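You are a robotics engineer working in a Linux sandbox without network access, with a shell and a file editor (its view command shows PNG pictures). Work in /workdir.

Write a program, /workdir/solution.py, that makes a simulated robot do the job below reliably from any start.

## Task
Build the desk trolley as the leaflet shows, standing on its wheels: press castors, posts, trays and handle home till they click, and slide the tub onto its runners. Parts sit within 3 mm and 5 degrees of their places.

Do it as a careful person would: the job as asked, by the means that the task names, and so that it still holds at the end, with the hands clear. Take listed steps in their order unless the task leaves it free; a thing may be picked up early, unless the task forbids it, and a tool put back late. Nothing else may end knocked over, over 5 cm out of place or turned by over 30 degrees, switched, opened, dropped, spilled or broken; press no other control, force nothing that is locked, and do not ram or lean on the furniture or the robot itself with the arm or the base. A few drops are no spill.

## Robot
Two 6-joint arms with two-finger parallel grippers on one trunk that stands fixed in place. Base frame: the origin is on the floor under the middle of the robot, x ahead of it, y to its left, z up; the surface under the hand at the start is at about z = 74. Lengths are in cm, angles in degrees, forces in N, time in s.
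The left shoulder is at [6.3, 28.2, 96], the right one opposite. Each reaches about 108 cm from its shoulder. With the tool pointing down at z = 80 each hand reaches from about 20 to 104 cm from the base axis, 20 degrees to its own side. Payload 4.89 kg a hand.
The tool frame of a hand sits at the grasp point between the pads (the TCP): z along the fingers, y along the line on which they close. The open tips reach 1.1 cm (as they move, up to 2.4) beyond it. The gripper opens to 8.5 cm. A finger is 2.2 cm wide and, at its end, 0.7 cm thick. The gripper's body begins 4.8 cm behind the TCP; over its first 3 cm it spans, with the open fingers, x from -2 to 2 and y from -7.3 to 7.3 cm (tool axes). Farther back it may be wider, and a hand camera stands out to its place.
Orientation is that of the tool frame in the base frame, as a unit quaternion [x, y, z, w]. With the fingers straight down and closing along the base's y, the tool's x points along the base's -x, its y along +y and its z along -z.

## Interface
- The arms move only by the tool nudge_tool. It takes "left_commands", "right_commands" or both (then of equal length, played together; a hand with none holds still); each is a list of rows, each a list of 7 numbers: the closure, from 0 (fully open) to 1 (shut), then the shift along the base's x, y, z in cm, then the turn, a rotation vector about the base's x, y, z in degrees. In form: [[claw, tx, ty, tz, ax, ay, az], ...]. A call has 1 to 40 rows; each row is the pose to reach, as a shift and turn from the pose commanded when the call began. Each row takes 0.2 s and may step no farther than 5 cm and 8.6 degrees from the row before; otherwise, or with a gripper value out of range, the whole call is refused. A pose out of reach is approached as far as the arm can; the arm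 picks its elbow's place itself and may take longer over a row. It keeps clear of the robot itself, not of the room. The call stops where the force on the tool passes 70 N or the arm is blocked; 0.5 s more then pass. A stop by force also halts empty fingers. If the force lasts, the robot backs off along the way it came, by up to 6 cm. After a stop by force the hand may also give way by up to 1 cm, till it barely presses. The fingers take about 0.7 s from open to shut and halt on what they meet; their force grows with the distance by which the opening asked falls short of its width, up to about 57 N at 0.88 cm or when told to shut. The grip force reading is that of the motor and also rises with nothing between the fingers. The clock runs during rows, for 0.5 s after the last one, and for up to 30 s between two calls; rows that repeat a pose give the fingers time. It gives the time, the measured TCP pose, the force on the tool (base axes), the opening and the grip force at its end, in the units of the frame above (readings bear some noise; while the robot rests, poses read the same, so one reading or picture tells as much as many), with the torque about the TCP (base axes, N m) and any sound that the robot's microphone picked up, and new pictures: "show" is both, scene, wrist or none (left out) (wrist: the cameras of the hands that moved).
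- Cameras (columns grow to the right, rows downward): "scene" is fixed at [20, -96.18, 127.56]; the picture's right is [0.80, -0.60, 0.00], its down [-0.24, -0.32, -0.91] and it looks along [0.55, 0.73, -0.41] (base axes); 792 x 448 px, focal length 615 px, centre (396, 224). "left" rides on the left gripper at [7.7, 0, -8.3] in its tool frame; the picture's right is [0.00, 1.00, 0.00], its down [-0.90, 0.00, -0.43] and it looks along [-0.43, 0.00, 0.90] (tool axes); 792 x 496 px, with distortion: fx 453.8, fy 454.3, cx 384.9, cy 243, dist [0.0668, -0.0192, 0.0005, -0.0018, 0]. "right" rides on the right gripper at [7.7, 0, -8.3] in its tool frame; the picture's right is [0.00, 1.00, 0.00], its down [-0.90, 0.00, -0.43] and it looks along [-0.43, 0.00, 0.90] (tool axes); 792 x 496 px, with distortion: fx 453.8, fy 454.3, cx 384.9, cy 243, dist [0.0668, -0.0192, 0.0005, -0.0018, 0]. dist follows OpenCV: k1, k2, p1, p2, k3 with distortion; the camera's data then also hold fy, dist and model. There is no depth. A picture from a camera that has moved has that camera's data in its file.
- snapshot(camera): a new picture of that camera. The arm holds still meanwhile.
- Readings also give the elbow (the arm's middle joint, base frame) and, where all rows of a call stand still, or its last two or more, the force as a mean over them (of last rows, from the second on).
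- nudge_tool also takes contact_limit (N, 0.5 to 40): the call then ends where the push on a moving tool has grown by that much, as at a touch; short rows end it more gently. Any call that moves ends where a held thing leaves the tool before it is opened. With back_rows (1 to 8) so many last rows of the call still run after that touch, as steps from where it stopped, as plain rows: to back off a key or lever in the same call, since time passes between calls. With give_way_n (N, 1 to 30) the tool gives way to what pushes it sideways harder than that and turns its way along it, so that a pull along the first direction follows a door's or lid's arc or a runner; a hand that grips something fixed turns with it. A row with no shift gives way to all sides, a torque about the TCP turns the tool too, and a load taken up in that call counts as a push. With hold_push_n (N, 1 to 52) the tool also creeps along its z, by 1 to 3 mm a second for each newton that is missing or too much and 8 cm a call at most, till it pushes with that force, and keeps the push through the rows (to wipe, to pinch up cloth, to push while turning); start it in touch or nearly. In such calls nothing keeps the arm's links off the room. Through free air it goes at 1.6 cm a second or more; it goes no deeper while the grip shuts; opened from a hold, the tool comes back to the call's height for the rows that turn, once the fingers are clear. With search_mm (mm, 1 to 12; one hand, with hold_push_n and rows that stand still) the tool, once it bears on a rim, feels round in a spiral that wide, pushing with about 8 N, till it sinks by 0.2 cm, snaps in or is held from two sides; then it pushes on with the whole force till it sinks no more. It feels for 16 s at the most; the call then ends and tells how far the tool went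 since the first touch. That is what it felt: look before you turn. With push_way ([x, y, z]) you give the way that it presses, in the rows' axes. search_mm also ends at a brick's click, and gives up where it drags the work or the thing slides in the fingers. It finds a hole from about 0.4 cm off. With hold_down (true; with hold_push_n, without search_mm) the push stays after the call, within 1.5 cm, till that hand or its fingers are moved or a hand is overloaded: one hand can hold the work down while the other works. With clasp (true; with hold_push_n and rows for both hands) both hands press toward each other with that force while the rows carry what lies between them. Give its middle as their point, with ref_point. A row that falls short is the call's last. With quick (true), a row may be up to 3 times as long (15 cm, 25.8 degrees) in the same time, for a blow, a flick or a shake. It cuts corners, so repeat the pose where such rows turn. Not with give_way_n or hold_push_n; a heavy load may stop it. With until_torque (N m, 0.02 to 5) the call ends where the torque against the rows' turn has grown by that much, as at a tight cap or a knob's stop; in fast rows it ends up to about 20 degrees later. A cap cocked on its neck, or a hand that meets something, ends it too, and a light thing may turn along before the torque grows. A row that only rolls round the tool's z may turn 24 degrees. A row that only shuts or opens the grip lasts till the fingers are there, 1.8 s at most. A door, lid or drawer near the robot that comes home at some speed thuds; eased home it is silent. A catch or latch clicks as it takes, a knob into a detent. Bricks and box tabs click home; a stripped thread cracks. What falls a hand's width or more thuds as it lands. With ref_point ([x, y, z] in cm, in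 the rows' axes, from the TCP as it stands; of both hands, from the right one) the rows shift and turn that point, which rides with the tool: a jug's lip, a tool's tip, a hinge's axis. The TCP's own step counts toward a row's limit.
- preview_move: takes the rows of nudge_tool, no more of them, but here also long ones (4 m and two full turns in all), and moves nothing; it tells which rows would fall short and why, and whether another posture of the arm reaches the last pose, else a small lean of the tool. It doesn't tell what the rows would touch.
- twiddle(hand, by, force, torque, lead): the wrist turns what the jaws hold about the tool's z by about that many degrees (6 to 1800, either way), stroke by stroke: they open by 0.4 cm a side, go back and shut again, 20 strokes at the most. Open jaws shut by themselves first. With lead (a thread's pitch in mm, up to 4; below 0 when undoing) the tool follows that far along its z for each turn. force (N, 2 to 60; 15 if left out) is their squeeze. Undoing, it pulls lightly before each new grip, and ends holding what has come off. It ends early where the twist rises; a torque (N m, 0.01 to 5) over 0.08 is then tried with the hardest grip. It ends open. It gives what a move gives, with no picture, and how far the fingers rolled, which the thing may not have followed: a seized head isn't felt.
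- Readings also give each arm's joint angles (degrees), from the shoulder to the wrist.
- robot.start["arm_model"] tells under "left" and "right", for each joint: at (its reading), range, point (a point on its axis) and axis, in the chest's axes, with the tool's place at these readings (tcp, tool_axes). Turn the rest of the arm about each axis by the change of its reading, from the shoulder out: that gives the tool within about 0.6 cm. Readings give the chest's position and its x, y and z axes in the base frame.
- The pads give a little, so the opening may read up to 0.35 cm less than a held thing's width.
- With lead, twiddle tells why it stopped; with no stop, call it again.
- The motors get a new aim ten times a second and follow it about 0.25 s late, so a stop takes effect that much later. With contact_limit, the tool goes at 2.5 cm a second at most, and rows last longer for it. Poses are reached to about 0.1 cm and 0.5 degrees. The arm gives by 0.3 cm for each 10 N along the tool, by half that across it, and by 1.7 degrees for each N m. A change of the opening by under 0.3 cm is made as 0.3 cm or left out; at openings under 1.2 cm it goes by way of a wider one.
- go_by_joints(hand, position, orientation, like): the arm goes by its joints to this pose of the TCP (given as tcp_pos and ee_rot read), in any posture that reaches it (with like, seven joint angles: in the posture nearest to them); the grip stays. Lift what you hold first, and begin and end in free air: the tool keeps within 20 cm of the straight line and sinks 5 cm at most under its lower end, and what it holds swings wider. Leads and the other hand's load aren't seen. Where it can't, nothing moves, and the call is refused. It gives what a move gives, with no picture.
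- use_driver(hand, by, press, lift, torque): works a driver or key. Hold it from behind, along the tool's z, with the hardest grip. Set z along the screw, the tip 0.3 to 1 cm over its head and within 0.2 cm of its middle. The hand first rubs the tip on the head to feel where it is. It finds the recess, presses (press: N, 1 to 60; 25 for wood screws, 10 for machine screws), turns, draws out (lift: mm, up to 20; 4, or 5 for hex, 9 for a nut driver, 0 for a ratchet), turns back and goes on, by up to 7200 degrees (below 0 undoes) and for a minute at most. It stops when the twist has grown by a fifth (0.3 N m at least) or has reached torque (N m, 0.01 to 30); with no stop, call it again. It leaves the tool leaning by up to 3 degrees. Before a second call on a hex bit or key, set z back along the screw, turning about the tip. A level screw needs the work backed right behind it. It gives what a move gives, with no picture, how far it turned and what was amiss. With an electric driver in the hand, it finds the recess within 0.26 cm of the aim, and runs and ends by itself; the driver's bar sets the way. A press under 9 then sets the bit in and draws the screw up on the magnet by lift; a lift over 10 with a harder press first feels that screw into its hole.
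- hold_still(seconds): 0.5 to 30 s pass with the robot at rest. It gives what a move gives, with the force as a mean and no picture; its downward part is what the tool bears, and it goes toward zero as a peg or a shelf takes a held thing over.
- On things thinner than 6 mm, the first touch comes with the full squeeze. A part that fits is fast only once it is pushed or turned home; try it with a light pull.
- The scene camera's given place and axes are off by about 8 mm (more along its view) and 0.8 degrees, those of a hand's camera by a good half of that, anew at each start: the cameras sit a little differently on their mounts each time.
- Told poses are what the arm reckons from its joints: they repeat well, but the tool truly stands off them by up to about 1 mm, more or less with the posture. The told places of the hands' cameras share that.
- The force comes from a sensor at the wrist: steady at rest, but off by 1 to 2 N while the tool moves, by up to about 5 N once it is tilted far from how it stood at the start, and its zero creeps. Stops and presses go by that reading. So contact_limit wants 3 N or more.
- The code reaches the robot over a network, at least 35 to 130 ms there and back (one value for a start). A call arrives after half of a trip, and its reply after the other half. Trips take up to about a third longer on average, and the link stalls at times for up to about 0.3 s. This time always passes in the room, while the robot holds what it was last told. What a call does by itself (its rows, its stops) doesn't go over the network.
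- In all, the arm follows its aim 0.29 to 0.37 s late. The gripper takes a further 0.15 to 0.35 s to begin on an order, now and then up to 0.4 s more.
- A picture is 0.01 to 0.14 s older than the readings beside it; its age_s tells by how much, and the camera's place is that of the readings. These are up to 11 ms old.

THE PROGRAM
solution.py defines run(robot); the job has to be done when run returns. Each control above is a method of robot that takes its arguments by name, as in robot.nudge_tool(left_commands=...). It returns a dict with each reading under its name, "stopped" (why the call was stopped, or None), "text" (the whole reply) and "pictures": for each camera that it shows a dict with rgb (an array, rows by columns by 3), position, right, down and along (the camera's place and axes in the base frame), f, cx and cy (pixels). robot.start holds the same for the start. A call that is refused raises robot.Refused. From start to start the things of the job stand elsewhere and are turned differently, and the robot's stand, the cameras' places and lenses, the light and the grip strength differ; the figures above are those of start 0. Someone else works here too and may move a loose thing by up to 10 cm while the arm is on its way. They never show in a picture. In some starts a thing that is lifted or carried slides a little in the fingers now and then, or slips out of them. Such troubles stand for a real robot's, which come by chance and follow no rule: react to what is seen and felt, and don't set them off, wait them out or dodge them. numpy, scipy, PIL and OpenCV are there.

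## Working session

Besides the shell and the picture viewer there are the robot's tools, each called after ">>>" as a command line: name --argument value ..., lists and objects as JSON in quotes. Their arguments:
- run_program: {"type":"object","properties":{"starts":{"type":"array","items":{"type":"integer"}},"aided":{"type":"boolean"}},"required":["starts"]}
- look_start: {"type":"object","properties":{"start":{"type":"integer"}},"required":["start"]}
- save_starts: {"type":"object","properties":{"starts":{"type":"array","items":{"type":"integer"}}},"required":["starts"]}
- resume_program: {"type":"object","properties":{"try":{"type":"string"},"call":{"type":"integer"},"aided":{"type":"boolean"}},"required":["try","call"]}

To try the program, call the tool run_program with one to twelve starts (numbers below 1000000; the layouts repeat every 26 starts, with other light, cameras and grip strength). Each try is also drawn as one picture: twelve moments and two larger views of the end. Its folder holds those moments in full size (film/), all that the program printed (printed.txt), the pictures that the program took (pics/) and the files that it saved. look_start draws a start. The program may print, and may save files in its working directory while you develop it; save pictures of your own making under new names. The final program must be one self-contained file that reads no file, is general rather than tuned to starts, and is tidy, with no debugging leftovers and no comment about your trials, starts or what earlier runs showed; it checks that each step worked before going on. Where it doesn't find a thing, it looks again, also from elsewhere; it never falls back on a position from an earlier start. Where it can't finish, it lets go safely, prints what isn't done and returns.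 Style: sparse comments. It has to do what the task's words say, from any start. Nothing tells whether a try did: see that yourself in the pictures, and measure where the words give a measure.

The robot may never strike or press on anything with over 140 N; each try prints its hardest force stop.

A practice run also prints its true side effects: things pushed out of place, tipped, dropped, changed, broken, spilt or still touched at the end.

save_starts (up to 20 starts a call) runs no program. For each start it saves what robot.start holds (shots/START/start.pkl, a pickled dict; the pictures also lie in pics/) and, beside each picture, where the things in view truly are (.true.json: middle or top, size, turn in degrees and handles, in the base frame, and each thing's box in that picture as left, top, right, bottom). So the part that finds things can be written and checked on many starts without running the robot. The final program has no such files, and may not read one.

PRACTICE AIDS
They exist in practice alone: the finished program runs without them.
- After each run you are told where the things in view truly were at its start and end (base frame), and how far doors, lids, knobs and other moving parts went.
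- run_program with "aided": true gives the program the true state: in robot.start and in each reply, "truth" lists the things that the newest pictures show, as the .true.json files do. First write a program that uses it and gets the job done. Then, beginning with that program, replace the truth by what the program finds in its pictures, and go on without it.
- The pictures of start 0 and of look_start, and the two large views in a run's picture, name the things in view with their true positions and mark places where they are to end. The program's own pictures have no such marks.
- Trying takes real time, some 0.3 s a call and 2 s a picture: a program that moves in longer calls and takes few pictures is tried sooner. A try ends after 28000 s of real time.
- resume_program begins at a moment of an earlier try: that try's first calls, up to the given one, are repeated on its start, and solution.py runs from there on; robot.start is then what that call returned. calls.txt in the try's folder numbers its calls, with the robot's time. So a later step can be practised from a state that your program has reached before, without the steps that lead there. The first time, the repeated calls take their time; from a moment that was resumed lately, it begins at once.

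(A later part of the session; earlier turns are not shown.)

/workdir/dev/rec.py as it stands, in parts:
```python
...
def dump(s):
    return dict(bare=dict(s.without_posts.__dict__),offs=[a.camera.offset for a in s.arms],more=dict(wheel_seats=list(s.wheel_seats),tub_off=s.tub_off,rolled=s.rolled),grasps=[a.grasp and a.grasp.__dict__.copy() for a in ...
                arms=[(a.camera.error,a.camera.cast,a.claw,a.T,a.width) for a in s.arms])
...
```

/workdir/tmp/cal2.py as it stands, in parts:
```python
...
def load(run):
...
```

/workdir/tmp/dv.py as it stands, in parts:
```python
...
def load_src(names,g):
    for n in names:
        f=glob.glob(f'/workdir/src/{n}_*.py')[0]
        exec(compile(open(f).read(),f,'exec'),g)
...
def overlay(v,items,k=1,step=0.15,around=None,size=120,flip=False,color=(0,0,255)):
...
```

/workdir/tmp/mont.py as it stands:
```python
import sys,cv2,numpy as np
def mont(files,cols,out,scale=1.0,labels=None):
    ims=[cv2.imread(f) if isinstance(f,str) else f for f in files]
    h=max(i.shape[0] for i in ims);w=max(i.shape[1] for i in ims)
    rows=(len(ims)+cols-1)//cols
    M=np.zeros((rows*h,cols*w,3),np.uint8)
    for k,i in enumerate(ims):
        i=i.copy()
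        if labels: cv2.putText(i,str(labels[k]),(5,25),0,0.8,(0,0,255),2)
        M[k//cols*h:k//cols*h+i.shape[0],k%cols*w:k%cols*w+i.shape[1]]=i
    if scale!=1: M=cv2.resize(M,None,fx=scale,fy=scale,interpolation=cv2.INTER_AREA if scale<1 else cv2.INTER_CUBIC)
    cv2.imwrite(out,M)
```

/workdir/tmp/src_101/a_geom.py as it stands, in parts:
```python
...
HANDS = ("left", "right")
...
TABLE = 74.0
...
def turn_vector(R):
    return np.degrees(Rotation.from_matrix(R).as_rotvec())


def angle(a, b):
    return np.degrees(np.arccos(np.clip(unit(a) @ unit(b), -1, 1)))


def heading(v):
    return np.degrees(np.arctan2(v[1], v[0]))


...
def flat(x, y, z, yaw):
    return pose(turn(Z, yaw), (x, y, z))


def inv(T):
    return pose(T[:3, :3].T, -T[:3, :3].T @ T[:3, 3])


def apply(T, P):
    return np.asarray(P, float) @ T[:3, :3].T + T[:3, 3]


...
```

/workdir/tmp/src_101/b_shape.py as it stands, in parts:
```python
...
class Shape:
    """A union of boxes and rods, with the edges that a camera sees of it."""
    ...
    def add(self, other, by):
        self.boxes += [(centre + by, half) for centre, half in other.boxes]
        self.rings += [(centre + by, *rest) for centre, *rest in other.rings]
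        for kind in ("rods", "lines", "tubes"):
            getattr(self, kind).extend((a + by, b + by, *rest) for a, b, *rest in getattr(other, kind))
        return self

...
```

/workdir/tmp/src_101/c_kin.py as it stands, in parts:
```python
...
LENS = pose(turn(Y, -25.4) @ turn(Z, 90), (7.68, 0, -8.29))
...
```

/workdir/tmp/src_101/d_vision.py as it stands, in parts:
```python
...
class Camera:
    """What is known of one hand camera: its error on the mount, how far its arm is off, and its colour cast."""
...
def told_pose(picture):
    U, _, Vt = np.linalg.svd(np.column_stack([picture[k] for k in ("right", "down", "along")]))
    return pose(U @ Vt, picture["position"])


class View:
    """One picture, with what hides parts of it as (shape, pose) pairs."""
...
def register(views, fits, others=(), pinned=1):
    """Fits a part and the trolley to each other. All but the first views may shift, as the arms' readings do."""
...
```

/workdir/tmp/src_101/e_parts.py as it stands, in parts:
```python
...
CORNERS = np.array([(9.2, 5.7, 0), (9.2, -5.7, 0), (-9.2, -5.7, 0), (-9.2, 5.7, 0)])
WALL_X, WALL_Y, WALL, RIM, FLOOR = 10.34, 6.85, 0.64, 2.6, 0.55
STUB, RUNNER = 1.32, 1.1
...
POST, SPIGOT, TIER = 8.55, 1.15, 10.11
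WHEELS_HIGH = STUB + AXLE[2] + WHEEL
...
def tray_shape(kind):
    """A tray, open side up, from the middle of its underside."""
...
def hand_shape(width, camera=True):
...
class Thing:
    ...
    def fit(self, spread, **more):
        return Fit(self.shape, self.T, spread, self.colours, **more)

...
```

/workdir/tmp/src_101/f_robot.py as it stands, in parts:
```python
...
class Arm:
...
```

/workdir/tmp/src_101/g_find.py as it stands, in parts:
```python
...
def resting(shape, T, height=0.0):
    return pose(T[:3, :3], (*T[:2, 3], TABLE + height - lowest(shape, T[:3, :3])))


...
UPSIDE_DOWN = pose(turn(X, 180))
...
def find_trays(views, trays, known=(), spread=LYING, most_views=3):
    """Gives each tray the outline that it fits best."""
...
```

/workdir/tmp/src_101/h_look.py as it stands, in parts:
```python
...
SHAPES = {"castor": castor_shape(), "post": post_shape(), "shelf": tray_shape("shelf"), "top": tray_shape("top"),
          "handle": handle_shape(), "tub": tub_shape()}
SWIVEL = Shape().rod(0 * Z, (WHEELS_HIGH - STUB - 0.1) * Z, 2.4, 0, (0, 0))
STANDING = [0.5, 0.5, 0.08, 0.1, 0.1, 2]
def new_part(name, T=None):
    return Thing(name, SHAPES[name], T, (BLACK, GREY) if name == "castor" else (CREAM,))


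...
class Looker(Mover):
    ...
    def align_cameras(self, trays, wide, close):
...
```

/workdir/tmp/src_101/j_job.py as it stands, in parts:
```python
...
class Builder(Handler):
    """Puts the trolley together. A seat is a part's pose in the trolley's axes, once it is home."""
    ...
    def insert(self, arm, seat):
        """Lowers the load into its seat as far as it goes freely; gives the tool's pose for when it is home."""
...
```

```bash
cd /workdir && cat src/h_look.py; cat runs/102_start470/pics/1168_right.json; nproc
```

```text
# ---------------------------------------------------------------- taking stock

KIT = {"castor": 4, "post": 8, "shelf": 1, "top": 1, "handle": 1, "tub": 1}
SHAPES = {"castor": castor_shape(), "post": post_shape(), "shelf": tray_shape("shelf"), "top": tray_shape("top"),
          "handle": handle_shape(), "tub": tub_shape()}
SWIVEL = Shape().rod(0 * Z, (WHEELS_HIGH - STUB - 0.1) * Z, 2.4, 0, (0, 0))
STANDING = [0.5, 0.5, 0.08, 0.1, 0.1, 2]


def new_part(name, T=None):
    return Thing(name, SHAPES[name], T, (BLACK, GREY) if name == "castor" else (CREAM,))


def racked(thing):
    return thing.name == "post" and thing.T[2, 2] > 0.99 and abs(thing.T[2, 3] - TABLE - BLOCKS[0][2]) < 0.3


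class Looker(Mover):
    """Keeps track of the loose parts, and of the trolley, whose axes are those of its base."""

    def __init__(self, robot):
        super().__init__(robot)
        self.trolley = Thing("base", tray_shape("base"))
        self.wanted = dict(KIT)
        self.table = self.leaflet = None
        self.holders, self.wheel_seats = [], []
        self.scatter = 0.0
        self.calibrated = self.rolled = self.upset = False

    def parts(self, *names):
        return [thing for thing in self.things if thing.name in (names or KIT)]

    @property
    def upright(self):
        return self.trolley.T[2, 2] > 0

    @property
    def propped(self):
        return abs(self.trolley.T[2, 2]) < 0.997

    @property
    def deck(self):
        """The pose of the trolley's highest tray, in its axes."""
        return pose(None, TIER * (2 - self.wanted["shelf"] - self.wanted["top"]) * Z)

    def levelled(self, T):
        """The trolley's pose as it must be on the table: on its wheels, or on its rim."""
        level = flat(*T[:2, 3], TABLE + WHEELS_HIGH, heading(T[:3, 0]))
        return level if T[2, 2] > 0 else shifted(level, (RIM - WHEELS_HIGH) * Z) @ UPSIDE_DOWN

    def sweep(self):
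        """Pictures of the whole table from above; from a little elsewhere each further time."""
        views, scatter, self.scatter = [], self.scatter, 3.0
        for arm, ys in ((self.right, (-8, -32, -56)), (self.left, (-6, 14, 34))):
            self.park(self.other(arm))
            self.spread(arm, OPEN)
            for x, y, pitch in [(70, y, 4) for y in ys] + [(97, y, 24) for y in ys[::-1]]:
                point = (x, y, TABLE) + scatter * self.random.uniform(-1, 1, 3)
                poses = [self.drawn_in(arm, sighting(point, distance, 0.5 * arm.bearing(point), pitch))
                         for distance in (44, 49, 54)]
                free = self.clearance(arm, poses) > 1.5
                if free.any():
                    self.travel(arm, poses[int(free.argmax())])
                    views.append(self.look(arm))
        return views

    def circle(self, arm, point):
        """Pictures of one spot from many sides, with the hand rolled both ways."""
        views = []
        for distance, yaw, pitch, roll in ((30, 0, 15, 0), (29, 0, 20, 85), (27, 40, 42, 0), (23, 0, 40, 0),
                                           (27, -40, 42, 0), (29, 0, 20, -85), (25, 0, 0, 0)):
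            poses = [sighting(point, distance + back, arm.bearing(point) + yaw, pitch + more, roll)
                     for back in (0, 4, 8) for more in (0, 8, 16, 24)]
            free = self.clearance(arm, poses) > 1.5
            if free.any():
                self.travel(arm, poses[int(free.argmax())])
                views.append(self.look(arm))
        return views

    def calibrate(self):
        """Finds how the hand cameras sit on their mounts, from pictures of the trays."""
        room = Thing("room", Shape().box((45, -95, 60), (130, 70, 86), 0).box((90, -50, 60), (130, 35, 90), 0)
                     .box((96, -50, 60), (130, 35, 102), 0), np.eye(4))
        self.things, self.holders = [room], []
        for arm in self.arms:
            arm.camera = Camera()
        trays = [self.trolley, new_part("shelf"), new_part("top")]
        wide = self.sweep()
        found = find_trays(wide, trays, (), [0.6, 0.6, 0.8, 0.05, 0.05, 4], 1)
        if not found:
            raise Trouble("the three trays are not in view")
        for tray, fit in zip(trays, found):
            tray.T = resting(tray.shape, fit.T)
        room.reshape(Shape().box((45, -95, 60), (130, 70, 85), 0))
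        self.things = [room, find_table(wide)[1]]
        close = []
        for arm in (self.left, self.right):
            self.park(self.other(arm))
            close += self.circle(arm, self.trolley.middle)
        self.align_cameras(trays, wide, close)
        self.table, self.leaflet = find_table(wide)
        self.things = [self.table, self.leaflet, self.trolley]
        self.take_stock(wide + close)
        self.calibrated = True

    def align_cameras(self, trays, wide, close):
        mounts = [kind(arm.camera) for arm in self.arms for kind in (Mount, Offset)]
        fits = [tray.fit([1, 1, 0.02, 0.05, 0.05, 3]) for tray in trays]
        for fit, tray in zip(fits, trays):
            fit.views = wide + close if tray is self.trolley else best_views(wide, tray, 4)
        adjust(wide + close, fits, ((30, True), (22, True)) + COARSE + FINE[2:], mounts)
        for fit, tray in zip(fits, trays):
            tray.T = fit.T
        if fits[0].score < TRUSTED:
            raise Trouble("the cameras don't agree on the base")

    def find_trolley(self, views):
        """It stands or lies level, unless the base has dropped on something while it was being turned over."""
        trolley, bare = self.trolley, self.wanted["post"] == KIT["post"]
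        may_lean = self.upset and bare and not self.wanted["castor"]
        trolley.T = self.levelled(trolley.T)
        others = bodies(self.things, trolley)
        if confirm(views, trolley, STANDING, others, least=PLAIN if may_lean else TRUSTED):
            return
        sides = [np.eye(4)] * (not self.wanted["castor"]) + [UPSIDE_DOWN] * bare
        trays, body, fits = self.parts(*LARGE), trolley.core[trolley.core[:, 2] > 0][::2], []
        for side in sides:
            height = self.levelled(side)[2, 3] - TABLE + (2.2 + self.deck[2, 3]) * (side[2, 2] > 0)
            spots = [T @ side for T in find_rectangles(views, (20.9, 13.9), height, (CREAM,), 3, trays)]
            spots += search(views, trolley, body, trolley.middle[:2], 22, spun([side[:3, :3]], 5)[:36], (0,), 2,
                            trays, 0.6)
            for T in spots:
                poses = [self.levelled(T @ flat(0, 0, 0, yaw)) for yaw in (0, 180)]
                poses.sort(key=lambda T: apart(T, trolley.T)[1])
                fits.append(best_fit(views, trolley, poses[:2 - self.wanted["top"]], LYING, others))
        lying = [thing for thing in trays if thing.middle[2] < TABLE + 4]
        fits = [fit for fit in fits if room_for(trolley, [fit.T], lying)[0] > -0.9]
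        best = max(fits, key=lambda fit: fit.score - apart(fit.T, trolley.T)[0] / 100 + (fit.score > TRUSTED),
                   default=trolley.fit(LYING))
        if may_lean and best.score < PLAIN:
            tilted = fit_tumbled(views, trolley, best.T[:2, 3], self.holders + self.parts())
            if tilted.score > max(best.score, TRUSTED) + 0.1:
                best = tilted
        if best.score <= TRUSTED:
            raise Trouble("the trolley is not in view")
        trolley.T = best.T
        self.rolled |= self.upright

    def take_stock(self, views):
        """Checks the things that are known against the views, and seeks the parts that are missing."""
        there = lambda thing: thing.name != "castor" and confirm(views, thing, LYING, bodies(self.things, thing))
        stood, riders = self.trolley.T, []
        for thing in self.holders + self.parts():
            if not there(thing):
                self.things.remove(thing)
                riders += [thing] * bool(room_for(thing, [thing.T], [self.trolley])[0] < 0)
        self.holders = [thing for thing in self.holders if thing in self.things]
        self.find_trolley(views)
        for thing in riders:
            thing.T = self.trolley.T @ inv(stood) @ thing.T
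            if thing.name in KIT and there(thing):
                self.things.append(thing)
        missing = lambda name: self.wanted[name] - len(self.parts(name))
        known = lambda: self.things[1:]
        trays = [new_part(name) for name in ("shelf", "top") if missing(name)]
        for tray, fit in zip(trays, find_trays(views, trays, known()) if trays else ()):
            self.note(tray.name, fit)
        if missing("tub"):
            self.note("tub", find_tub(views, new_part("tub"), known()))
        for size in BLOCKS:
            if all(holder.size != size for holder in self.holders):
                found = find_block(views, size, known())
                self.holders += found
                self.things += found
                if found and size == BLOCKS[0]:
                    self.things += find_racked_posts(views, found[0], known())[:max(missing("post"), 0)]
        for corner in CORNERS:
            if missing("post") > 0 and self.upright:
                seat = self.trolley.T @ self.deck @ pose(None, corner + (RIM + 0.4) * Z)
                self.note("post", find_in_socket(views, new_part("post"), seat, known()))
        free = open_table(self.table, self.leaflet)
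        for name in ("handle", "post"):
            while missing(name) > 0 and self.note(name, find_slender(views, new_part(name), known(), free)):
                pass
        for tray in [new_part("shelf", self.trolley.T @ self.deck)] + self.parts(*LARGE):
            while missing("post") > 0 and self.note("post", find_inside(views, new_part("post"), tray, known())):
                pass
        for name in (*LARGE, "handle", "post"):
            if missing(name) > 0:
                self.seek(name, cream_spots(views, known(), free))
        if missing("castor") > 0:
            self.things += find_castors(views, known() + self.wheels(), free, missing("castor"))
        if missing("castor") > 0:
            self.seek("castor", dark_spots(views, known() + self.wheels(), free, 3))

    def seek(self, name, spots):
        """Looks from close by at spots that have the colour of a missing part."""
        for xy in spots:
            if len(self.parts(name)) < self.wanted[name]:
                R, shape = turn(Y, 0 if name in LARGE else 90), SHAPES[name]
                self.things.append(new_part(name, resting(shape, pose(R, (*xy, 0) - R @ shape.middle))))
                try:
                    self.examine(self.things[-1])
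                except Trouble:
                    self.things.pop()

    def wheels(self):
        return [Thing("wheel", SWIVEL, self.trolley.T @ seat, (BLACK, GREY)) for seat in self.wheel_seats]

    def note(self, name, fit):
        if fit and fit.score > TRUSTED:
            self.things.append(new_part(name, fit.T))
            return True

    def watch(self, arm, P, but=None, eyes=(), pitches=(38, 52, 64, 75), distances=(23, 29, 36)):
        """A picture with the points in sight, taken from another side than the eyes."""
        centre = P.mean(0)
        poses = np.array([sighting(centre, distance, arm.bearing(centre) + yaw, pitch)
                          for distance in distances for pitch in pitches for yaw in range(-105, 106, 15)])
        lenses = (poses @ LENS)[:, :3, 3]
        cost = arm.strain(poses) + np.linalg.norm(lenses - centre, axis=1) / 20
        cost += np.linalg.norm(poses[:, :3, 3] - arm.T[:3, 3], axis=1) / 80
        for eye in eyes:
            cost += 1.5 * (unit(lenses - centre) @ unit(eye - centre)) ** 2
        other = self.other(arm)
        things = self.around(arm, [] if other.grasp else [other])
        screens = [(inv(thing.T), thing) for thing in things if thing is not but and thing is not self.table]
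        queue = [(cost[k], False, k) for k in np.nonzero(np.isfinite(cost))[0]]
        heapq.heapify(queue)
        tries = 0
        while queue and tries < 6:
            value, judged, k = heapq.heappop(queue)
            if not judged:
                hidden = np.zeros(len(P), bool)
                for back, thing in screens:
                    eye, Q = apply(back, lenses[k]), apply(back, P)
                    if thing.crate.hides(eye, Q).any():
                        hidden |= thing.shape.hides(eye, Q)
                heapq.heappush(queue, (value + 3 * hidden.mean(), True, k))
            elif self.clearance(arm, poses[[k]], things, care=4)[0] > 3:
                tries += 1
                if self.route(arm, poses[k], things)[0]:
                    self.travel(arm, poses[k])
                    return self.look(arm)
        raise Trouble("there is no free place to look from")

    def nearer(self, thing):
        return min(self.arms, key=lambda arm: math.dist(arm.shoulder, thing.middle))

    def inspect(self, thing):
        """A closer look before a part is taken; a large one needs it only once something has gone wrong."""
        if not racked(thing) and (thing.name not in LARGE or self.upset):
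            self.examine(thing)

    def examine(self, thing):
        """Finds from close by how a part lies."""
        arm, views, P = self.nearer(thing), [], apply(thing.T, thing.core[::1 + len(thing.core) // 40])
        distances = (19, 24, 31) if thing.name == "castor" else (36, 42) if thing.name in LARGE else (23, 29, 36)
        for pitches in ((10, 25, 40), (45, 58), (45, 58)):
            views.append(self.watch(arm, P, thing, [view.eye for view in views], pitches, distances))
        rest = [other for other in self.things[1:] if other is not thing]
        if thing.name == "castor":
            return self.inspect_castors(views, thing)
        if thing.name in LARGE:
            thing.T = fit_fallen(views, thing, rest).T
        if not confirm(views, thing, LOOSE, bodies(rest)):
            thing.T = fit_loose(views, thing, thing.middle[:2], rest).T
            if not confirm(views, thing, LOOSE, bodies(rest), FINE):
                raise Trouble(f"the {thing.name} is not where it was")
        if thing.name == "post" and thing.T[2, 2] < 0.99:
            thing.T = pose(frame(thing.T[:3, 2], np.cross(Z, thing.T[:3, 2])), thing.T[:3, 3])

    def inspect_castors(self, views, first):
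        """Finds a castor afresh, and with it those that lie close by."""
        off = lambda castor, spot=first.middle: math.dist(castor.middle, spot)
        near = sorted((castor for castor in self.parts("castor") if off(castor) < 6), key=off)
        known = [thing for thing in self.things[1:] if thing not in near] + self.wheels()
        free = open_table(self.table, self.leaflet) & (np.linalg.norm(PLAN - first.middle[:2], axis=2) < 7)
        found = find_castors(views, known, free, len(near))
        if not found:
            raise Trouble("the castor is not where it was")
        unseen = sorted(near, key=lambda old: min(off(new, old.middle) for new in found))[len(found):]
        for old, new in zip([castor for castor in near if castor not in unseen], sorted(found, key=off)):
            old.T = new.T
        if first in unseen:
            raise Trouble("the castor is not where it was")

    def locate_trolley(self, arm):
        corners = apply(self.levelled(self.trolley.T), CORNERS)
        self.find_trolley([self.watch(arm, corners, self.trolley, pitches=(15, 28, 40), distances=(29, 34, 40))])

{"position": [65.09, -29.03, 110.52], "right": [-0.2092, 0.9779, 0.0018], "down": [0.3481, 0.0727, 0.9347], "along": [0.9138, 0.1962, -0.3556], "f": 453.8, "cx": 384.9, "cy": 243.0, "fy": 454.3, "dist": [0.0668, -0.0192, 0.0005, -0.0018, 0], "model": "radial", "age_s": 0.04}2
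```

```bash
cd /workdir && sed -n 1,302p src/f_robot.py; cat tmp/pv.py; cat dev/xlib.py | head -60
```

```text
# ---------------------------------------------------------------- moving

OPEN = 8.5
TRUNK = 22.8, 30
KNUCKLES = np.array([(0, 5.7, -8.5, 1.2), (0, -5.7, -8.5, 1.2), (0, 0, -12.8, 4.0), (0, 0, -9, 4.0),
                     (8, 0, -9.8, -2.2)])
FOREARM_END = 7.9
LINK_RADII = np.array([8.9, 5.7, 6.7, 5.7, 5.4])
LINK, ALONG = portions(np.array([5, 1, 7, 3, 3]))
ALONG = ALONG + 0.5 / np.bincount(LINK)[LINK, None]
LINK_BALLS = np.eye(6)[LINK] * (1 - ALONG) + np.eye(6)[LINK + 1] * ALONG


def backed(T, by):
    return shifted(T, -by * T[:3, 2])


def off_trunk(corners):
    return np.maximum(corners[:, -1, 0] - TRUNK[0], np.abs(corners[:, -1, 1]) - TRUNK[1])


def carried(points, poses):
    return points[:, :3] @ poses[:, :3, :3].transpose(0, 2, 1) + poses[:, None, :3, 3]


def off_itself(poses, corners):
    """How far the wrist keeps from the trunk, and the hand from its own forearm."""
    fold = np.linalg.norm(carried(KNUCKLES, poses) - corners[:, None, 3], axis=2) - KNUCKLES[:, 3] - FOREARM_END
    return np.minimum(fold.min(1), off_trunk(corners))


def nearest(P, r, things, care):
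    """For each set of balls, its least distance from the things, up to care."""
    lo, hi = (P - r[:, None]).min(1), (P + r[:, None]).max(1)
    least = np.full(len(P), float(care))
    for thing in things:
        corners = thing.corners()
        near = ((lo < corners.max(0) + care) & (hi > corners.min(0) - care)).all(1)
        if near.any():
            least[near] = np.minimum(least[near], (thing.distance(P[near], r + care) - r).min(1))
    return least


def room_for(thing, poses, things, care=3.0):
    others = [other for other in things if other is not thing]
    return nearest(carried(thing.balls, np.asarray(poses)), thing.balls[:, 3], others, care)


class Arm:
    def __init__(self, name):
        self.name, self.side = name, 1 if name == "left" else -1
        self.camera = Camera()
        self.claw, self.aim, self.short = 0.0, None, False
        self.grasp = self.load = self.hold = self.lay = None
        self.held_width = self.swing = 0.0

    def read(self, reply):
        get = lambda key: reply[self.name + "_" + key]
        self.T = pose(Rotation.from_quat(get("ee_rot")).as_matrix(), get("tcp_pos") + self.camera.offset)
        self.force, self.width = np.array(get("ft_force")), float(get("grip_width"))
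        if self.load:
            self.load.T = self.T @ self.hold

    @property
    def gap(self):
        return round(max(self.width, 0.0), 1)

    @property
    def shoulder(self):
        return SHOULDER * (1, -self.side, 1)

    @property
    def rest(self):
        return pose(leaning(-10 * self.side, 10), (46, 46 * self.side, 104))

    def bearing(self, point):
        return heading(point - self.shoulder)

    def reaches(self, poses):
        return leeway(joints(self.side, poses)) >= 0

    def strain(self, poses):
        """A cost that grows toward the arm's limits, and is infinite at them."""
        q = joints(self.side, poses)
        spare = np.minimum(leeway(q), 6 * off_itself(np.asarray(poses), skeleton(self.side, q)[1]))
        return np.where(spare > 2, np.maximum(1 - spare / 15, 0) ** 2, np.inf)

    def things(self, T=None, width=None):
        """The hand and the links as things in the other arm's way."""
        T = self.T if T is None else T
        points = skeleton(self.side, joints(self.side, [T]))[1][0]
        links = Shape()
        for a, b, r in zip(points, points[1:], LINK_RADII):
            links.rod(a - 0.85 * r * unit(b - a), b + 0.85 * r * unit(b - a), r)
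        return [Thing("hand", hand_shape(self.gap if width is None else width), T), Thing("links", links, np.eye(4))]


class Mover:
    """The two arms among the things on the table."""

    def __init__(self, robot):
        self.robot = robot
        self.left, self.right = self.arms = [Arm(name) for name in HANDS]
        self.things = []
        self.snapped = False
        self.random = np.random.default_rng(1)
        self.read(robot.start)
        for arm in self.arms:
            arm.aim = arm.T

    def other(self, arm):
        return self.right if arm is self.left else self.left

    def read(self, reply):
        for arm in self.arms:
            arm.read(reply)
        self.snapped |= any(line.startswith("heard") and ("snap" in line or "click" in line)
                            for line in reply["text"].split("\n"))
        for arm in self.arms:
            if arm.load and arm.width < 0.6 * arm.held_width:
                name, arm.load = arm.load.name, None
                raise Trouble(f"the {name} slipped out of the fingers")

    def pause(self):
        self.read(self.robot.hold_still(seconds=0.5))

    def look(self, arm):
        picture = self.robot.snapshot(camera=arm.name)["pictures"][arm.name]
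        screens = [(hand_shape(arm.gap, False), arm.T)] + [thing.body for thing in self.other(arm).things()]
        return View(picture, arm.camera, screens)

    def follow(self, arm, poses, **options):
        """Runs through the poses; gives the reason if it was stopped."""
        poses = list(poses)
        while poses:
            rows = []
            for T in poses[:40]:
                row = np.hstack([arm.claw, T[:3, 3] - arm.aim[:3, 3], turn_vector(T[:3, :3] @ arm.aim[:3, :3].T)])
                if rows and (np.linalg.norm(row[4:] - rows[-1][4:]) > 8.4 or np.linalg.norm(row[4:]) > 150):
                    break
                rows.append(row)
            try:
                reply = self.robot.nudge_tool(**{arm.name + "_commands": np.array(rows).tolist()}, **options)
            except self.robot.Refused as refusal:
                raise Trouble(f"a move was refused: {refusal}")
            aim, poses = poses[len(rows) - 1], poses[len(rows):]
            arm.read(reply)
            arm.short = "out of reach" in reply["text"] and max(apart(arm.T, aim)) > 0.8
            stopped = reply["stopped"] or arm.short and "out of reach"
            arm.aim = arm.T if stopped else aim
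            self.read(reply)
            if stopped:
                return stopped

    def slide(self, arm, T, step=3.0, touch=None):
        """Straight to T. With touch, only till the push has grown by so much; tells whether it got there."""
        options = {"contact_limit": touch} if touch else {}
        for _ in range(3):
            stopped = self.follow(arm, [*course(arm.side, arm.aim, T, step), T], **options)
            if not stopped or "left the tool" not in stopped:
                break
        return not stopped

    def shift(self, arm, by, step=3.0, touch=None):
        return self.slide(arm, shifted(arm.aim, by), step, touch)

    def settle(self, arm, goal, touch=None):
        """In free air: to goal as the joints read it. Tells whether the hand is there."""
        for _ in range(3):
            far, bent = apart(arm.T, goal)
            arm.aim = arm.T
            if far < 0.04 and bent < 0.2:
                return True
            if not self.slide(arm, goal, 1.5, touch if far > 0.3 else None):
                return False
        far, bent = apart(arm.T, goal)
        return far < 0.2 and bent < 1.0

    def relax(self, arm):
        """Takes the push off without moving."""
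        self.slide(arm, arm.T)

    def spread(self, arm, width):
        claw = float(np.clip(1 - width / OPEN, 0, 1))
        if claw != arm.claw:
            arm.claw = claw
            for _ in range(4):
                before = arm.width
                if "force" in (self.follow(arm, [arm.aim] * 3) or ""):
                    raise Trouble("the fingers met something")
                if abs(arm.width - before) < 0.05 or abs(arm.width - width) < 0.15:
                    break

    def around(self, arm, skip=()):
        """The things in an arm's way; skip may name the other arm too."""
        other = self.other(arm)
        return [thing for thing in self.things if thing not in skip] + ([] if other in skip else other.things())

    def clearance(self, arm, poses, things=None, width=None, care=3.0, anyway=False):
        """For each pose, how near the arm comes to the things; -99 if out of reach. With no width: as it is now."""
        poses, things = np.asarray(poses), self.around(arm) if things is None else things
        q = joints(arm.side, poses)
        corners = skeleton(arm.side, q)[1]
        good = (leeway(q) >= 0) & (off_itself(poses, corners) > 0) | anyway
        result = np.full(len(poses), -99.0)
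        balls = filling(hand_shape(arm.gap if width is None else width), 0.3)
        if arm.load and width is None:
            balls = np.vstack([balls, np.column_stack([apply(arm.hold, arm.load.balls[:, :3]), arm.load.balls[:, 3]])])
        if good.any():
            P = np.concatenate([carried(balls, poses[good]), LINK_BALLS @ corners[good]], 1)
            r = np.concatenate([balls[:, 3], LINK_RADII[LINK]])
            result[good] = nearest(P, r, [thing for thing in things if thing is not arm.load], care)
        return result

    def drawn_in(self, arm, T):
        """The pose moved toward the shoulder till it is in reach."""
        toward = unit((arm.shoulder - T[:3, 3]) * (1, 1, 0))
        poses = [shifted(T, toward * d) for d in range(0, 40, 2)]
        return poses[int(np.argmax(arm.reaches(poses)))]

    def routes(self, arm, A, B):
        """Plain and low ways first, unless the robot has just cut one short."""
        raised = lambda T, z: self.drawn_in(arm, shifted(T, (z - T[2, 3]) * Z))
        if not arm.short:
            yield [B]
            for high in max(A[2, 3], B[2, 3]) + np.array([0, 4, 8, 13, 19, 26, 34]):
                up, over = raised(A, high), raised(B, high)
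                for low in np.arange(A[2, 3], min(high - 2, A[2, 3] + 13), 4) if arm.load else ():
                    yield [raised(A, low), over, B]
                yield [up, over, B]
                if arm.load and apart(A, B)[1] > 45:
                    yield [up, pose(B[:3, :3], up[:3, 3]), over, B]
                for shares in itertools.product((0.6, 0.8, 1), (0.7, 0.55, 0.4), (0.3, 0.7)) if arm.load else ():
                    corner = A[:3, 3] + (over[:3, 3] - A[:3, 3]) * shares
                    yield [raised(A, min(A[2, 3] + 2, high)), pose(B[:3, :3], corner), over, B]
        middle = course(arm.side, A, B, 4.0)
        back = [shifted(backed(T, 5), 5 * Z) for T in (A, B)]
        aside = lambda T, far: shifted(T, far * self.random.uniform((-1, -0.4, -0.2), (0.4, 1, 1)) * (1, arm.side, 1))
        for k in range(60):
            via = aside(middle[self.random.integers(len(middle))], 28)
            yield [back[0], via, back[1], B] if k % 2 else [via, B]
        for k in range(120):
            yield [aside(A, 25), *[aside(arm.rest, 12)] * (k % 2), aside(B, 20), B]

    def route(self, arm, goal, things):
        """Stops on a way to goal that keeps well off the things, and the poses along it."""
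        start = arm.aim
        trunk_room = lambda poses: off_trunk(skeleton(arm.side, joints(arm.side, poses))[1]) / 2
        ends = self.clearance(arm, [start, goal], things, anyway=np.array([True, False]))
        trunk_ends = trunk_room([start, goal])
        cramped = self.clearance(arm, [start], [])[0] < 0
        best = -np.inf, None, None
        for stops in self.routes(arm, start, goal) if ends[1] >= 0 else ():
            stops = [b for a, b in zip([start] + stops, stops) if max(apart(a, b)) > 0.01 or b is goal]
            path = np.concatenate([course(arm.side, a, b, 2.0) for a, b in zip([start] + stops, stops)])
            q = joints(arm.side, [start, *path])
            if np.abs(np.diff(q, axis=0)).max() > 25 or leeway(q).min() < min(leeway(q)[0], 0) - 0.5:
                continue
            if arm.load and path[:, 0, 3].min() < min(start[0, 3], goal[0, 3], self.table.edge + 8) - 1:
                continue
            near = np.array([np.linalg.norm(path[:, :3, 3] - T[:3, 3], axis=1) for T in (start, goal)])
            wanted = lambda ends: (np.clip(ends, -1, 2)[:, None] - 0.25 + 0.12 * near).min(0).clip(None, 2.0)
            room = self.clearance(arm, path, things, anyway=np.arange(len(path)) < 3 * cramped)
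            spare = np.minimum(room - wanted(ends), trunk_room(path) - wanted(trunk_ends)).min()
            if spare > best[0] and room.min() > np.clip(ends[0] - 0.1, -3, 0.3):
                best = spare, stops, path
            if best[0] >= 0:
                break
        return best[1:]

    def make_way(self, arm, poses):
        """Parks the other arm if it is idle and near any of the poses."""
        other = self.other(arm)
        if not other.grasp and self.clearance(arm, poses, other.things(), care=4, anyway=True).min() < 3:
            self.park(other)

    def travel(self, arm, goal, first=True):
        """To goal through free air; with first, an idle other arm has to make way."""
        other = self.other(arm)
        if first and not other.grasp:
            path = self.route(arm, goal, self.around(arm, [other]))[1]
            if path is not None:
                self.make_way(arm, path)
        for _ in range(6):
            stops = self.route(arm, goal, self.around(arm))[0]
            if stops and all(self.slide(arm, T, 3.0 if arm.load else 4.5) for T in stops):
                break
            if stops and not arm.short:
                raise Trouble("the arm met something on its way")
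            if first and not other.grasp:
                self.park(other)
        else:
            raise Trouble("there is no free way for the arm")
        if apart(arm.T, goal)[0] > 0.2 or apart(arm.T, goal)[1] > 0.7:
            self.pause()
        arm.aim = arm.T

    def park(self, arm):
        for up in (0, 8, 16):
            T = shifted(arm.rest, up * Z)
            if self.clearance(arm, [T])[0] > 2:
                return self.travel(arm, T, False) if apart(arm.T, T)[0] > 1 else None
#!/usr/bin/env python3
"""pv.py RUN n n n [-k zoom] [-c cols] [-raw] [-z size]: logged pictures with their fits -> tmp/a.png"""
import sys; sys.path.insert(0,'/workdir/tmp')
from dv import *
load_src('abcdefghij',globals())
def P4(T): return '(%.2f %.2f %.2f y%.1f t%.1f)'%(*T[:3,3],heading(T[:3,0]),angle(T[:3,2],Z))
def mkshape(d):
    s=Shape(); s.__dict__.update(d); s.tubes=[t if len(t)==6 else (*t,np.zeros(3)) for t in s.tubes]; return s
_c={}
def pics(run):
    if run not in _c: _c[run]=pickle.load(open((glob.glob(f'/workdir/runs/{run}/pics.pkl')+glob.glob(f'/workdir/runs/{run}*/pics.pkl'))[0],'rb'))
    return _c[run]
def view(run,n,cam=None):
    d=pics(run)[n]; p=dict(d['pic']); p['rgb']=cv2.imdecode(np.fromfile(f'/workdir/runs/{run}/pics.bin',np.uint8,p['rgb'][1],offset=p['rgb'][0]) if isinstance(p['rgb'],tuple) else p['rgb'],1); h=d['cam']; o='left' if h=='right' else 'right'
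    if cam is None: cam=Camera(); cam.error=d['err']; cam.offset=d.get('off',np.zeros(3)); cam.cast=d.get('cast')
    v=View(p,cam,[(hand_shape(round(max(d['w'][h],0),1),False),d['T'][h]),(hand_shape(round(max(d['w'][o],0),1)),d['T'][o])]); v.d=d; v.n=n
    return v
def states(run): return pickle.load(open((glob.glob(f'/workdir/runs/{run}/states.pkl')+glob.glob(f'/workdir/runs/{run}*/states.pkl'))[0],'rb'))
def builder(run,call):
    class R: pass
    d=pickle.load(open(f'/workdir/tmp/states/{run}.pkl','rb')) if call is None else states(run)[call]
    s=Builder.__new__(Builder); s.left,s.right=s.arms=[Arm(h) for h in HANDS]; s.random=np.random.default_rng(1); s.snapped=False
    s.wanted=dict(d['wanted']); s.things=[]
    for t in d['things']:
        th=Thing(t['name'],mkshape(t['shape'])); th.__dict__.update({k:v for k,v in t.items() if k!='shape'}); s.things.append(th)
    s.table,s.leaflet,s.trolley=s.things[:3]; s.holders=s.parts('holder'); s.wheel_seats=[]; s.scatter=3.0; s.calibrated=True; s.upset=False; s.tub_off=0; s.unloaded=np.zeros(3); s.__dict__.update(d.get('more',{})); s.tub=(s.parts('hanging tub') or [None])[0]
    for a,o in zip(s.arms,d.get('offs',[])): a.camera.offset=o
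    for a,(e,c,claw,T,w) in zip(s.arms,d['arms']): a.camera.error,a.camera.cast,a.claw,a.T,a.aim,a.width=e,c,claw,T,T,w
    return s
if __name__=='__main__':
    a=sys.argv[1:]; opt=lambda k,d: float(a.pop(a.index(k)+1)) if k in a else d
    k,c,z,sc=opt('-k',1),opt('-c',2),opt('-z',0),opt('-s',1); ims=[]; ns=[int(x) for x in a[1:] if x.isdigit()]
    for n in ns:
        v=view(a[0],n); fits=[] if '-raw' in a else [(mkshape(s),T) for s,T,_ in v.d['fits'][-2:]]
        mid=lambda f: apply(f[1],np.mean(f[0].bounds(),0))
        if "-lab" in a: v.rgb=(PAL[v.label][...,::-1]/1.15).astype(np.uint8)
        ims.append(overlay(v,fits,k,0.15,mid((mkshape(v.d['fits'][-2:][0][0]),v.d['fits'][-2:][0][1])) if z else None,z,flip=True))
    mont(ims,int(c),'/workdir/tmp/a.png',sc,labels=ns)
import numpy as np, cv2, pickle, time
from scipy.spatial.transform import Rotation as Rot

DOWN = np.diag([-1.0, 1.0, -1.0])
MIR = np.diag([1.0, -1.0, 1.0])
def rz(d): return Rot.from_euler('z', d, degrees=True).as_matrix()
def ry(d): return Rot.from_euler('y', d, degrees=True).as_matrix()
def rx(d): return Rot.from_euler('x', d, degrees=True).as_matrix()
CAM_T = np.array([7.7, 0, -8.3])
LO = np.array([-170, -95, 2, -66, -170, -175.]); HI = np.array([170, 112, 164, 273, 170, 175.])

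def ik(h, p, R):
    p = np.array(p, float)
    if h == 'left': p, R = MIR @ p, MIR @ R @ MIR
    w = p - 24.2 * R[:, 2] - [6, -42, 96]
    rho = np.hypot(w[0], w[1])
    q1 = np.degrees(np.arctan2(w[1], w[0]) - np.arcsin(13.4 / rho))
    th, b, c = Rot.from_matrix(rz(-q1) @ R @ DOWN).as_euler('YXZ', degrees=True)
    r = np.sqrt(rho ** 2 - 13.4 ** 2) - 10 * np.cos(np.radians(th)); z = w[2] + 10 * np.sin(np.radians(th))
    c4 = (r * r + z * z - 42.5 ** 2 - 39.2 ** 2) / (2 * 42.5 * 39.2)
    if abs(c4) > 1: return None
    q4 = np.arccos(c4)
    q2 = np.arctan2(r, z) - np.arctan2(39.2 * np.sin(q4), 42.5 + 39.2 * np.cos(q4))
    q2, q4 = np.degrees(q2), np.degrees(q4)
    return np.array([q1, q2, q4, q2 + q4 - th, 90 - b, -c])

def fk(h, q):
    th = q[1] + q[2] - q[3]
    a, b = np.radians(q[1]), np.radians(q[1] + q[2])
    R = rz(q[0]) @ ry(th) @ rx(90 - q[4]) @ DOWN @ rz(q[5])
    w = np.array([42.5 * np.sin(a) + 39.2 * np.sin(b), 13.4, 42.5 * np.cos(a) + 39.2 * np.cos(b)]) + ry(th) @ [10, 0, 0]
    p = rz(q[0]) @ w + [6, -42, 96] + 24.2 * R[:, 2]
    return (MIR @ p, MIR @ R @ MIR) if h == 'left' else (p, R)

def ok(h, p, R):
    q = ik(h, p, R)
    return q is not None and (q > LO + 3).all() and (q < HI - 3).all() and q[2] > 10 and q[4] > 8

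def campose(target, dist, yaw=0, pitch=0, roll=0):
    Rc = rz(yaw) @ ry(-pitch) @ rz(roll)
    R = Rc @ ry(25.4) @ DOWN
    along = R @ np.array([-0.429, 0, 0.903])
    return np.array(target) - along * dist - R @ CAM_T, R

class X:
    def __init__(s, robot):
        s.r = robot; s.last = robot.start
        s.p = {}; s.R = {}
        for h in ('left', 'right'): s.sync(h)
        s.g = {h: 0.0 for h in ('left', 'right')}
    def sync(s, h):
        s.p[h] = np.array(s.last[h + '_tcp_pos']); s.R[h] = Rot.from_quat(s.last[h + '_ee_rot']).as_matrix()
    def move(s, h, p=None, R=None, g=None, step=4.0, hold=0, quiet=False, **kw):
        p = s.p[h] if p is None else np.array(p, float)
        R = s.R[h] if R is None else R
        if g is not None: s.g[h] = g
        q0, q1 = ik(h, s.p[h], s.R[h]), ik(h, p, R)
        if q1 is None: print('no ik', h, p); return None
        if q0 is None: q0 = np.delete(np.array(s.last[h + '_joint angles']), 2)
        n = int(max(1, np.ceil(np.linalg.norm(p - s.p[h]) / step)))
```

```bash
cd /workdir/tmp && cat dv.py | head -50; ls ../runs/102_start470/pics | grep png | sort -n | head -40 | tr '\n' ' '; grep -n "^LENS\|^TRUSTED\|^PLAIN\|^LYING\|^LOOSE\|TRUSTED, " ../src/*.py | head
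```

```text
import sys,pickle,glob,json,os
sys.path.insert(0,'/workdir/tmp')
from mont import mont
def load_src(names,g):
    for n in names:
        f=glob.glob(f'/workdir/src/{n}_*.py')[0]
        exec(compile(open(f).read(),f,'exec'),g)
import numpy as np, cv2
np.set_printoptions(precision=3,suppress=True,linewidth=160)
def overlay(v,items,k=1,step=0.15,around=None,size=120,flip=False,color=(0,0,255)):
    im=cv2.resize(np.clip(v.rgb.astype(np.float32)[...,::-1]*1.15,0,255).astype(np.uint8),None,fx=k,fy=k,interpolation=cv2.INTER_CUBIC)
    for sh,T in items:
        Ti=np.linalg.inv(T)
        P,_,_=sh.edges(Ti[:3,:3]@v.eye+Ti[:3,3],step)
        for u in v.project(P@T[:3,:3].T+T[:3,3]):
            x,y=int(round((u[0]+.5)*k-.5)),int(round((u[1]+.5)*k-.5))
            if 0<=x<im.shape[1] and 0<=y<im.shape[0]: im[y:y+1+(k>2),x:x+1+(k>2)]=color
    if around is not None:
        c=v.project(np.array([around],float))[0]*k
        im=cv2.getRectSubPix(im,(int(size*k),int(size*k)),(round(c[0])-.5,round(c[1])-.5))
    return im[::-1,::-1].copy() if flip else im
PAL=np.array([(0,128,0),(255,120,0),(150,255,255),(0,80,200),(0,0,0),(200,200,200)],np.uint8)
def fit_dims(G,make,p0,views,Ts,its=6,reach=2,fixed=(),others=()):
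    """fit shape parameters by finite differences of edge positions"""
    p=dict(p0); keys=[k for k in p if k not in fixed]
    for it in range(its):
        JJ=[];rr=[];ww=[]
        sh=make(**p)
        alt=[make(**{**p,k:p[k]+0.01}) for k in keys]
        from scipy.spatial import cKDTree
        for v in views:
          for T in Ts:
            P,n,t,w,s=G['match_edges'](v,sh,T,reach,None,others)
            if len(P)==0: continue
            uv=v.project(G['apply'](T,P)); miss=t-(uv*n).sum(1)
            eye=G['apply'](G['inv'](T),v.eye); J=[]
            for a in alt:
                P2,al,_=a.edges(eye,0.03)
                d,i=cKDTree(P2).query(P)
                Q=P2[i]+al[i]*((P-P2[i])*al[i]).sum(1)[:,None]
                j=((v.project(G['apply'](T,Q))-uv)*n).sum(1)/0.01
                J.append(np.where(d<0.04,j,0))
            JJ.append(np.array(J).T); rr.append(miss); ww.append(w*s/(1+(miss/(reach/2.5))**2)**2)
        J,r,w=np.vstack(JJ),np.concatenate(rr),np.concatenate(ww)
        x=np.linalg.solve(J.T@(J*w[:,None])+np.eye(len(keys))*300,J.T@(w*r))
        for k,d in zip(keys,x): p[k]+=d
    return p
000_left.png 000_right.png 000_scene.png 004_right.png 006_right.png 008_right.png 011_right.png 013_right.png 015_right.png 019_left.png 022_left.png 024_left.png 026_left.png 029_left.png 031_left.png 034_left.png 036_left.png 039_left.png 041_left.png 043_left.png 046_left.png 050_right.png 052_right.png 055_right.png 057_right.png 059_right.png 062_right.png 064_right.png 067_right.png 071_right.png 073_right.png 077_right.png 081_right.png 084_right.png 086_right.png 088_right.png 090_right.png 093_right.png 096_left.png 099_left.png ../src/c_kin.py:7:LENS = pose(turn(Y, -25.4) @ turn(Z, 90), (7.68, 0, -8.29))
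../src/g_find.py:4:TRUSTED, PLAIN = 0.4, 0.65
../src/g_find.py:168:LYING = [0.6, 0.6, 0.02, 0.05, 0.05, 4]
../src/g_find.py:170:LOOSE = [0.6, 0.6, 0.4, 8, 8, 8]
```

```bash
cd /workdir/tmp && cat > r470.py <<'E'
import sys; sys.path.insert(0,'/workdir/tmp')
from dv import *
load_src('abcdefghij',globals())
def P4(T): return '(%.2f %.2f %.2f y%.1f t%.1f)'%(*T[:3,3],heading(T[:3,0]),angle(T[:3,2],Z))
RUN='/workdir/runs/102_start470/pics/'
cams={h:Camera() for h in HANDS}
def V(n,w=8.5):
    f=glob.glob(RUN+'%03d_*.png'%n)[0]; p=json.load(open(f[:-4]+'.json')); p['rgb']=cv2.imread(f)[...,::-1].copy(); h=f[:-4].split('_')[-1]
    T=told_pose(p)@inv(LENS)
    return View(p,cams[h],[(hand_shape(w,False),T)])
def calib():
    s=Builder.__new__(Builder); s.left,s.right=s.arms=[Arm(h) for h in HANDS]
    for a in s.arms: a.camera=cams[a.name]
    s.trolley=Thing('base',tray_shape('base'))
    trays=[s.trolley,new_part('shelf'),new_part('top')]
    wide=[V(n) for n in (4,6,8,11,13,15,19,22,24,26,29,31)]
    found=find_trays(wide,trays,(),[0.6,0.6,0.8,0.05,0.05,4],1)
    for t,f in zip(trays,found): t.T=resting(t.shape,f.T); print(t.name,P4(t.T),f.score)
    close=[V(n) for n in (34,36,39,41,43,46,50,52,55,57,59,62,64)]
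    s.align_cameras(trays,wide,close)
    for t in trays: print(t.name,P4(t.T))
    for h,c in cams.items(): print(h,c.error[:3,3],turn_vector(c.error[:3,:3]),c.offset)
    pickle.dump({h:c.__dict__ for h,c in cams.items()},open('c470.pkl','wb'))
def trolley_shape():
    sh=Shape().add(tray_shape('base'),np.zeros(3))
    for c in CORNERS:
        seat=flat(*c[:2],-STUB,0)@UPSIDE_DOWN
        sh.add(SWIVEL,seat[:3,3]-SWIVEL.rods[0][1])
        for t in (0,1): sh.add(SHAPES['post'],(*c[:2],t*TIER+RIM))
    sh.add(SHAPES['shelf'],(0,0,TIER))
    return sh
if __name__=='__main__': calib()
E
time python3 r470.py
```

```text
base (86.56 -22.14 76.61 y90.1 t180.0) 0.8542529047325083
shelf (92.54 21.78 74.01 y79.2 t0.0) 0.9071387644045428
top (95.14 -53.55 75.10 y90.0 t0.0) 0.9105365396874743
base (86.55 -21.49 76.61 y90.0 t179.9)
shelf (93.06 21.57 74.01 y78.8 t0.0)
top (95.21 -52.91 75.11 y90.0 t0.0)
left [-0.078  0.268  0.371] [-0.11  -0.154  0.435] [-0.016 -0.016  0.096]
right [ 0.384  0.202 -0.312] [0.021 0.328 0.171] [ 0.003 -0.008  0.02 ]
real	0m6.694s
user	0m6.710s
sys	0m0.225s
```

```bash
cd /workdir/tmp && cat > r470b.py <<'E'
from r470 import *
for h,d in pickle.load(open('c470.pkl','rb')).items(): cams[h].__dict__.update(d)
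sh=trolley_shape()
ims=[]
for a,b in ((1166,1168),(1327,1329)):
  for yaw in (91,-89):
    tr=Thing('base',sh,flat(84.0,-21.0,TABLE+WHEELS_HIGH,91))
    top=new_part('top',flat(84.0,-21.0,TABLE+WHEELS_HIGH+2*TIER+0.2,yaw))
    views=[V(a,3),V(b,3)]
    fits=register(views,[top.fit([0.3,0.3,0.3,4,4,2]),tr.fit(STANDING)])
    print(a,yaw,[(P4(f.T),round(f.score,2)) for f in fits],np.linalg.norm(apply(fits[0].T,CORNERS)-apply(fits[1].T@flat(0,0,2*TIER,91-yaw),CORNERS),axis=1))
    if yaw==91: ims+=[overlay(v,[(f.shape,f.T) for f in fits],1,0.15,flip=True) for v in views]
mont(ims,2,'/workdir/tmp/a.png',1)
E
time python3 r470b.py
```

```text
1166 91 [('(84.07 -21.08 100.24 y92.3 t2.5)', np.float64(0.3)), ('(84.28 -20.78 79.01 y87.7 t0.1)', np.float64(0.31))] [1.365 1.424 1.515 1.347]
1166 -89 [('(84.26 -21.40 100.16 y-88.2 t2.6)', np.float64(0.34)), ('(84.77 -20.66 79.17 y91.8 t0.1)', np.float64(0.31))] [1.533 1.203 0.955 1.174]
1327 91 [('(84.07 -21.22 100.08 y90.2 t5.2)', np.float64(0.36)), ('(83.86 -21.41 79.02 y88.2 t0.0)', np.float64(0.15))] [0.121 0.385 1.835 1.755]
1327 -89 [('(84.28 -21.27 100.04 y-91.9 t4.4)', np.float64(0.37)), ('(83.57 -21.21 79.17 y88.6 t0.0)', np.float64(0.17))] [1.466 1.49  0.766 0.776]
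real	0m6.197s
user	0m7.305s
sys	0m0.132s
```

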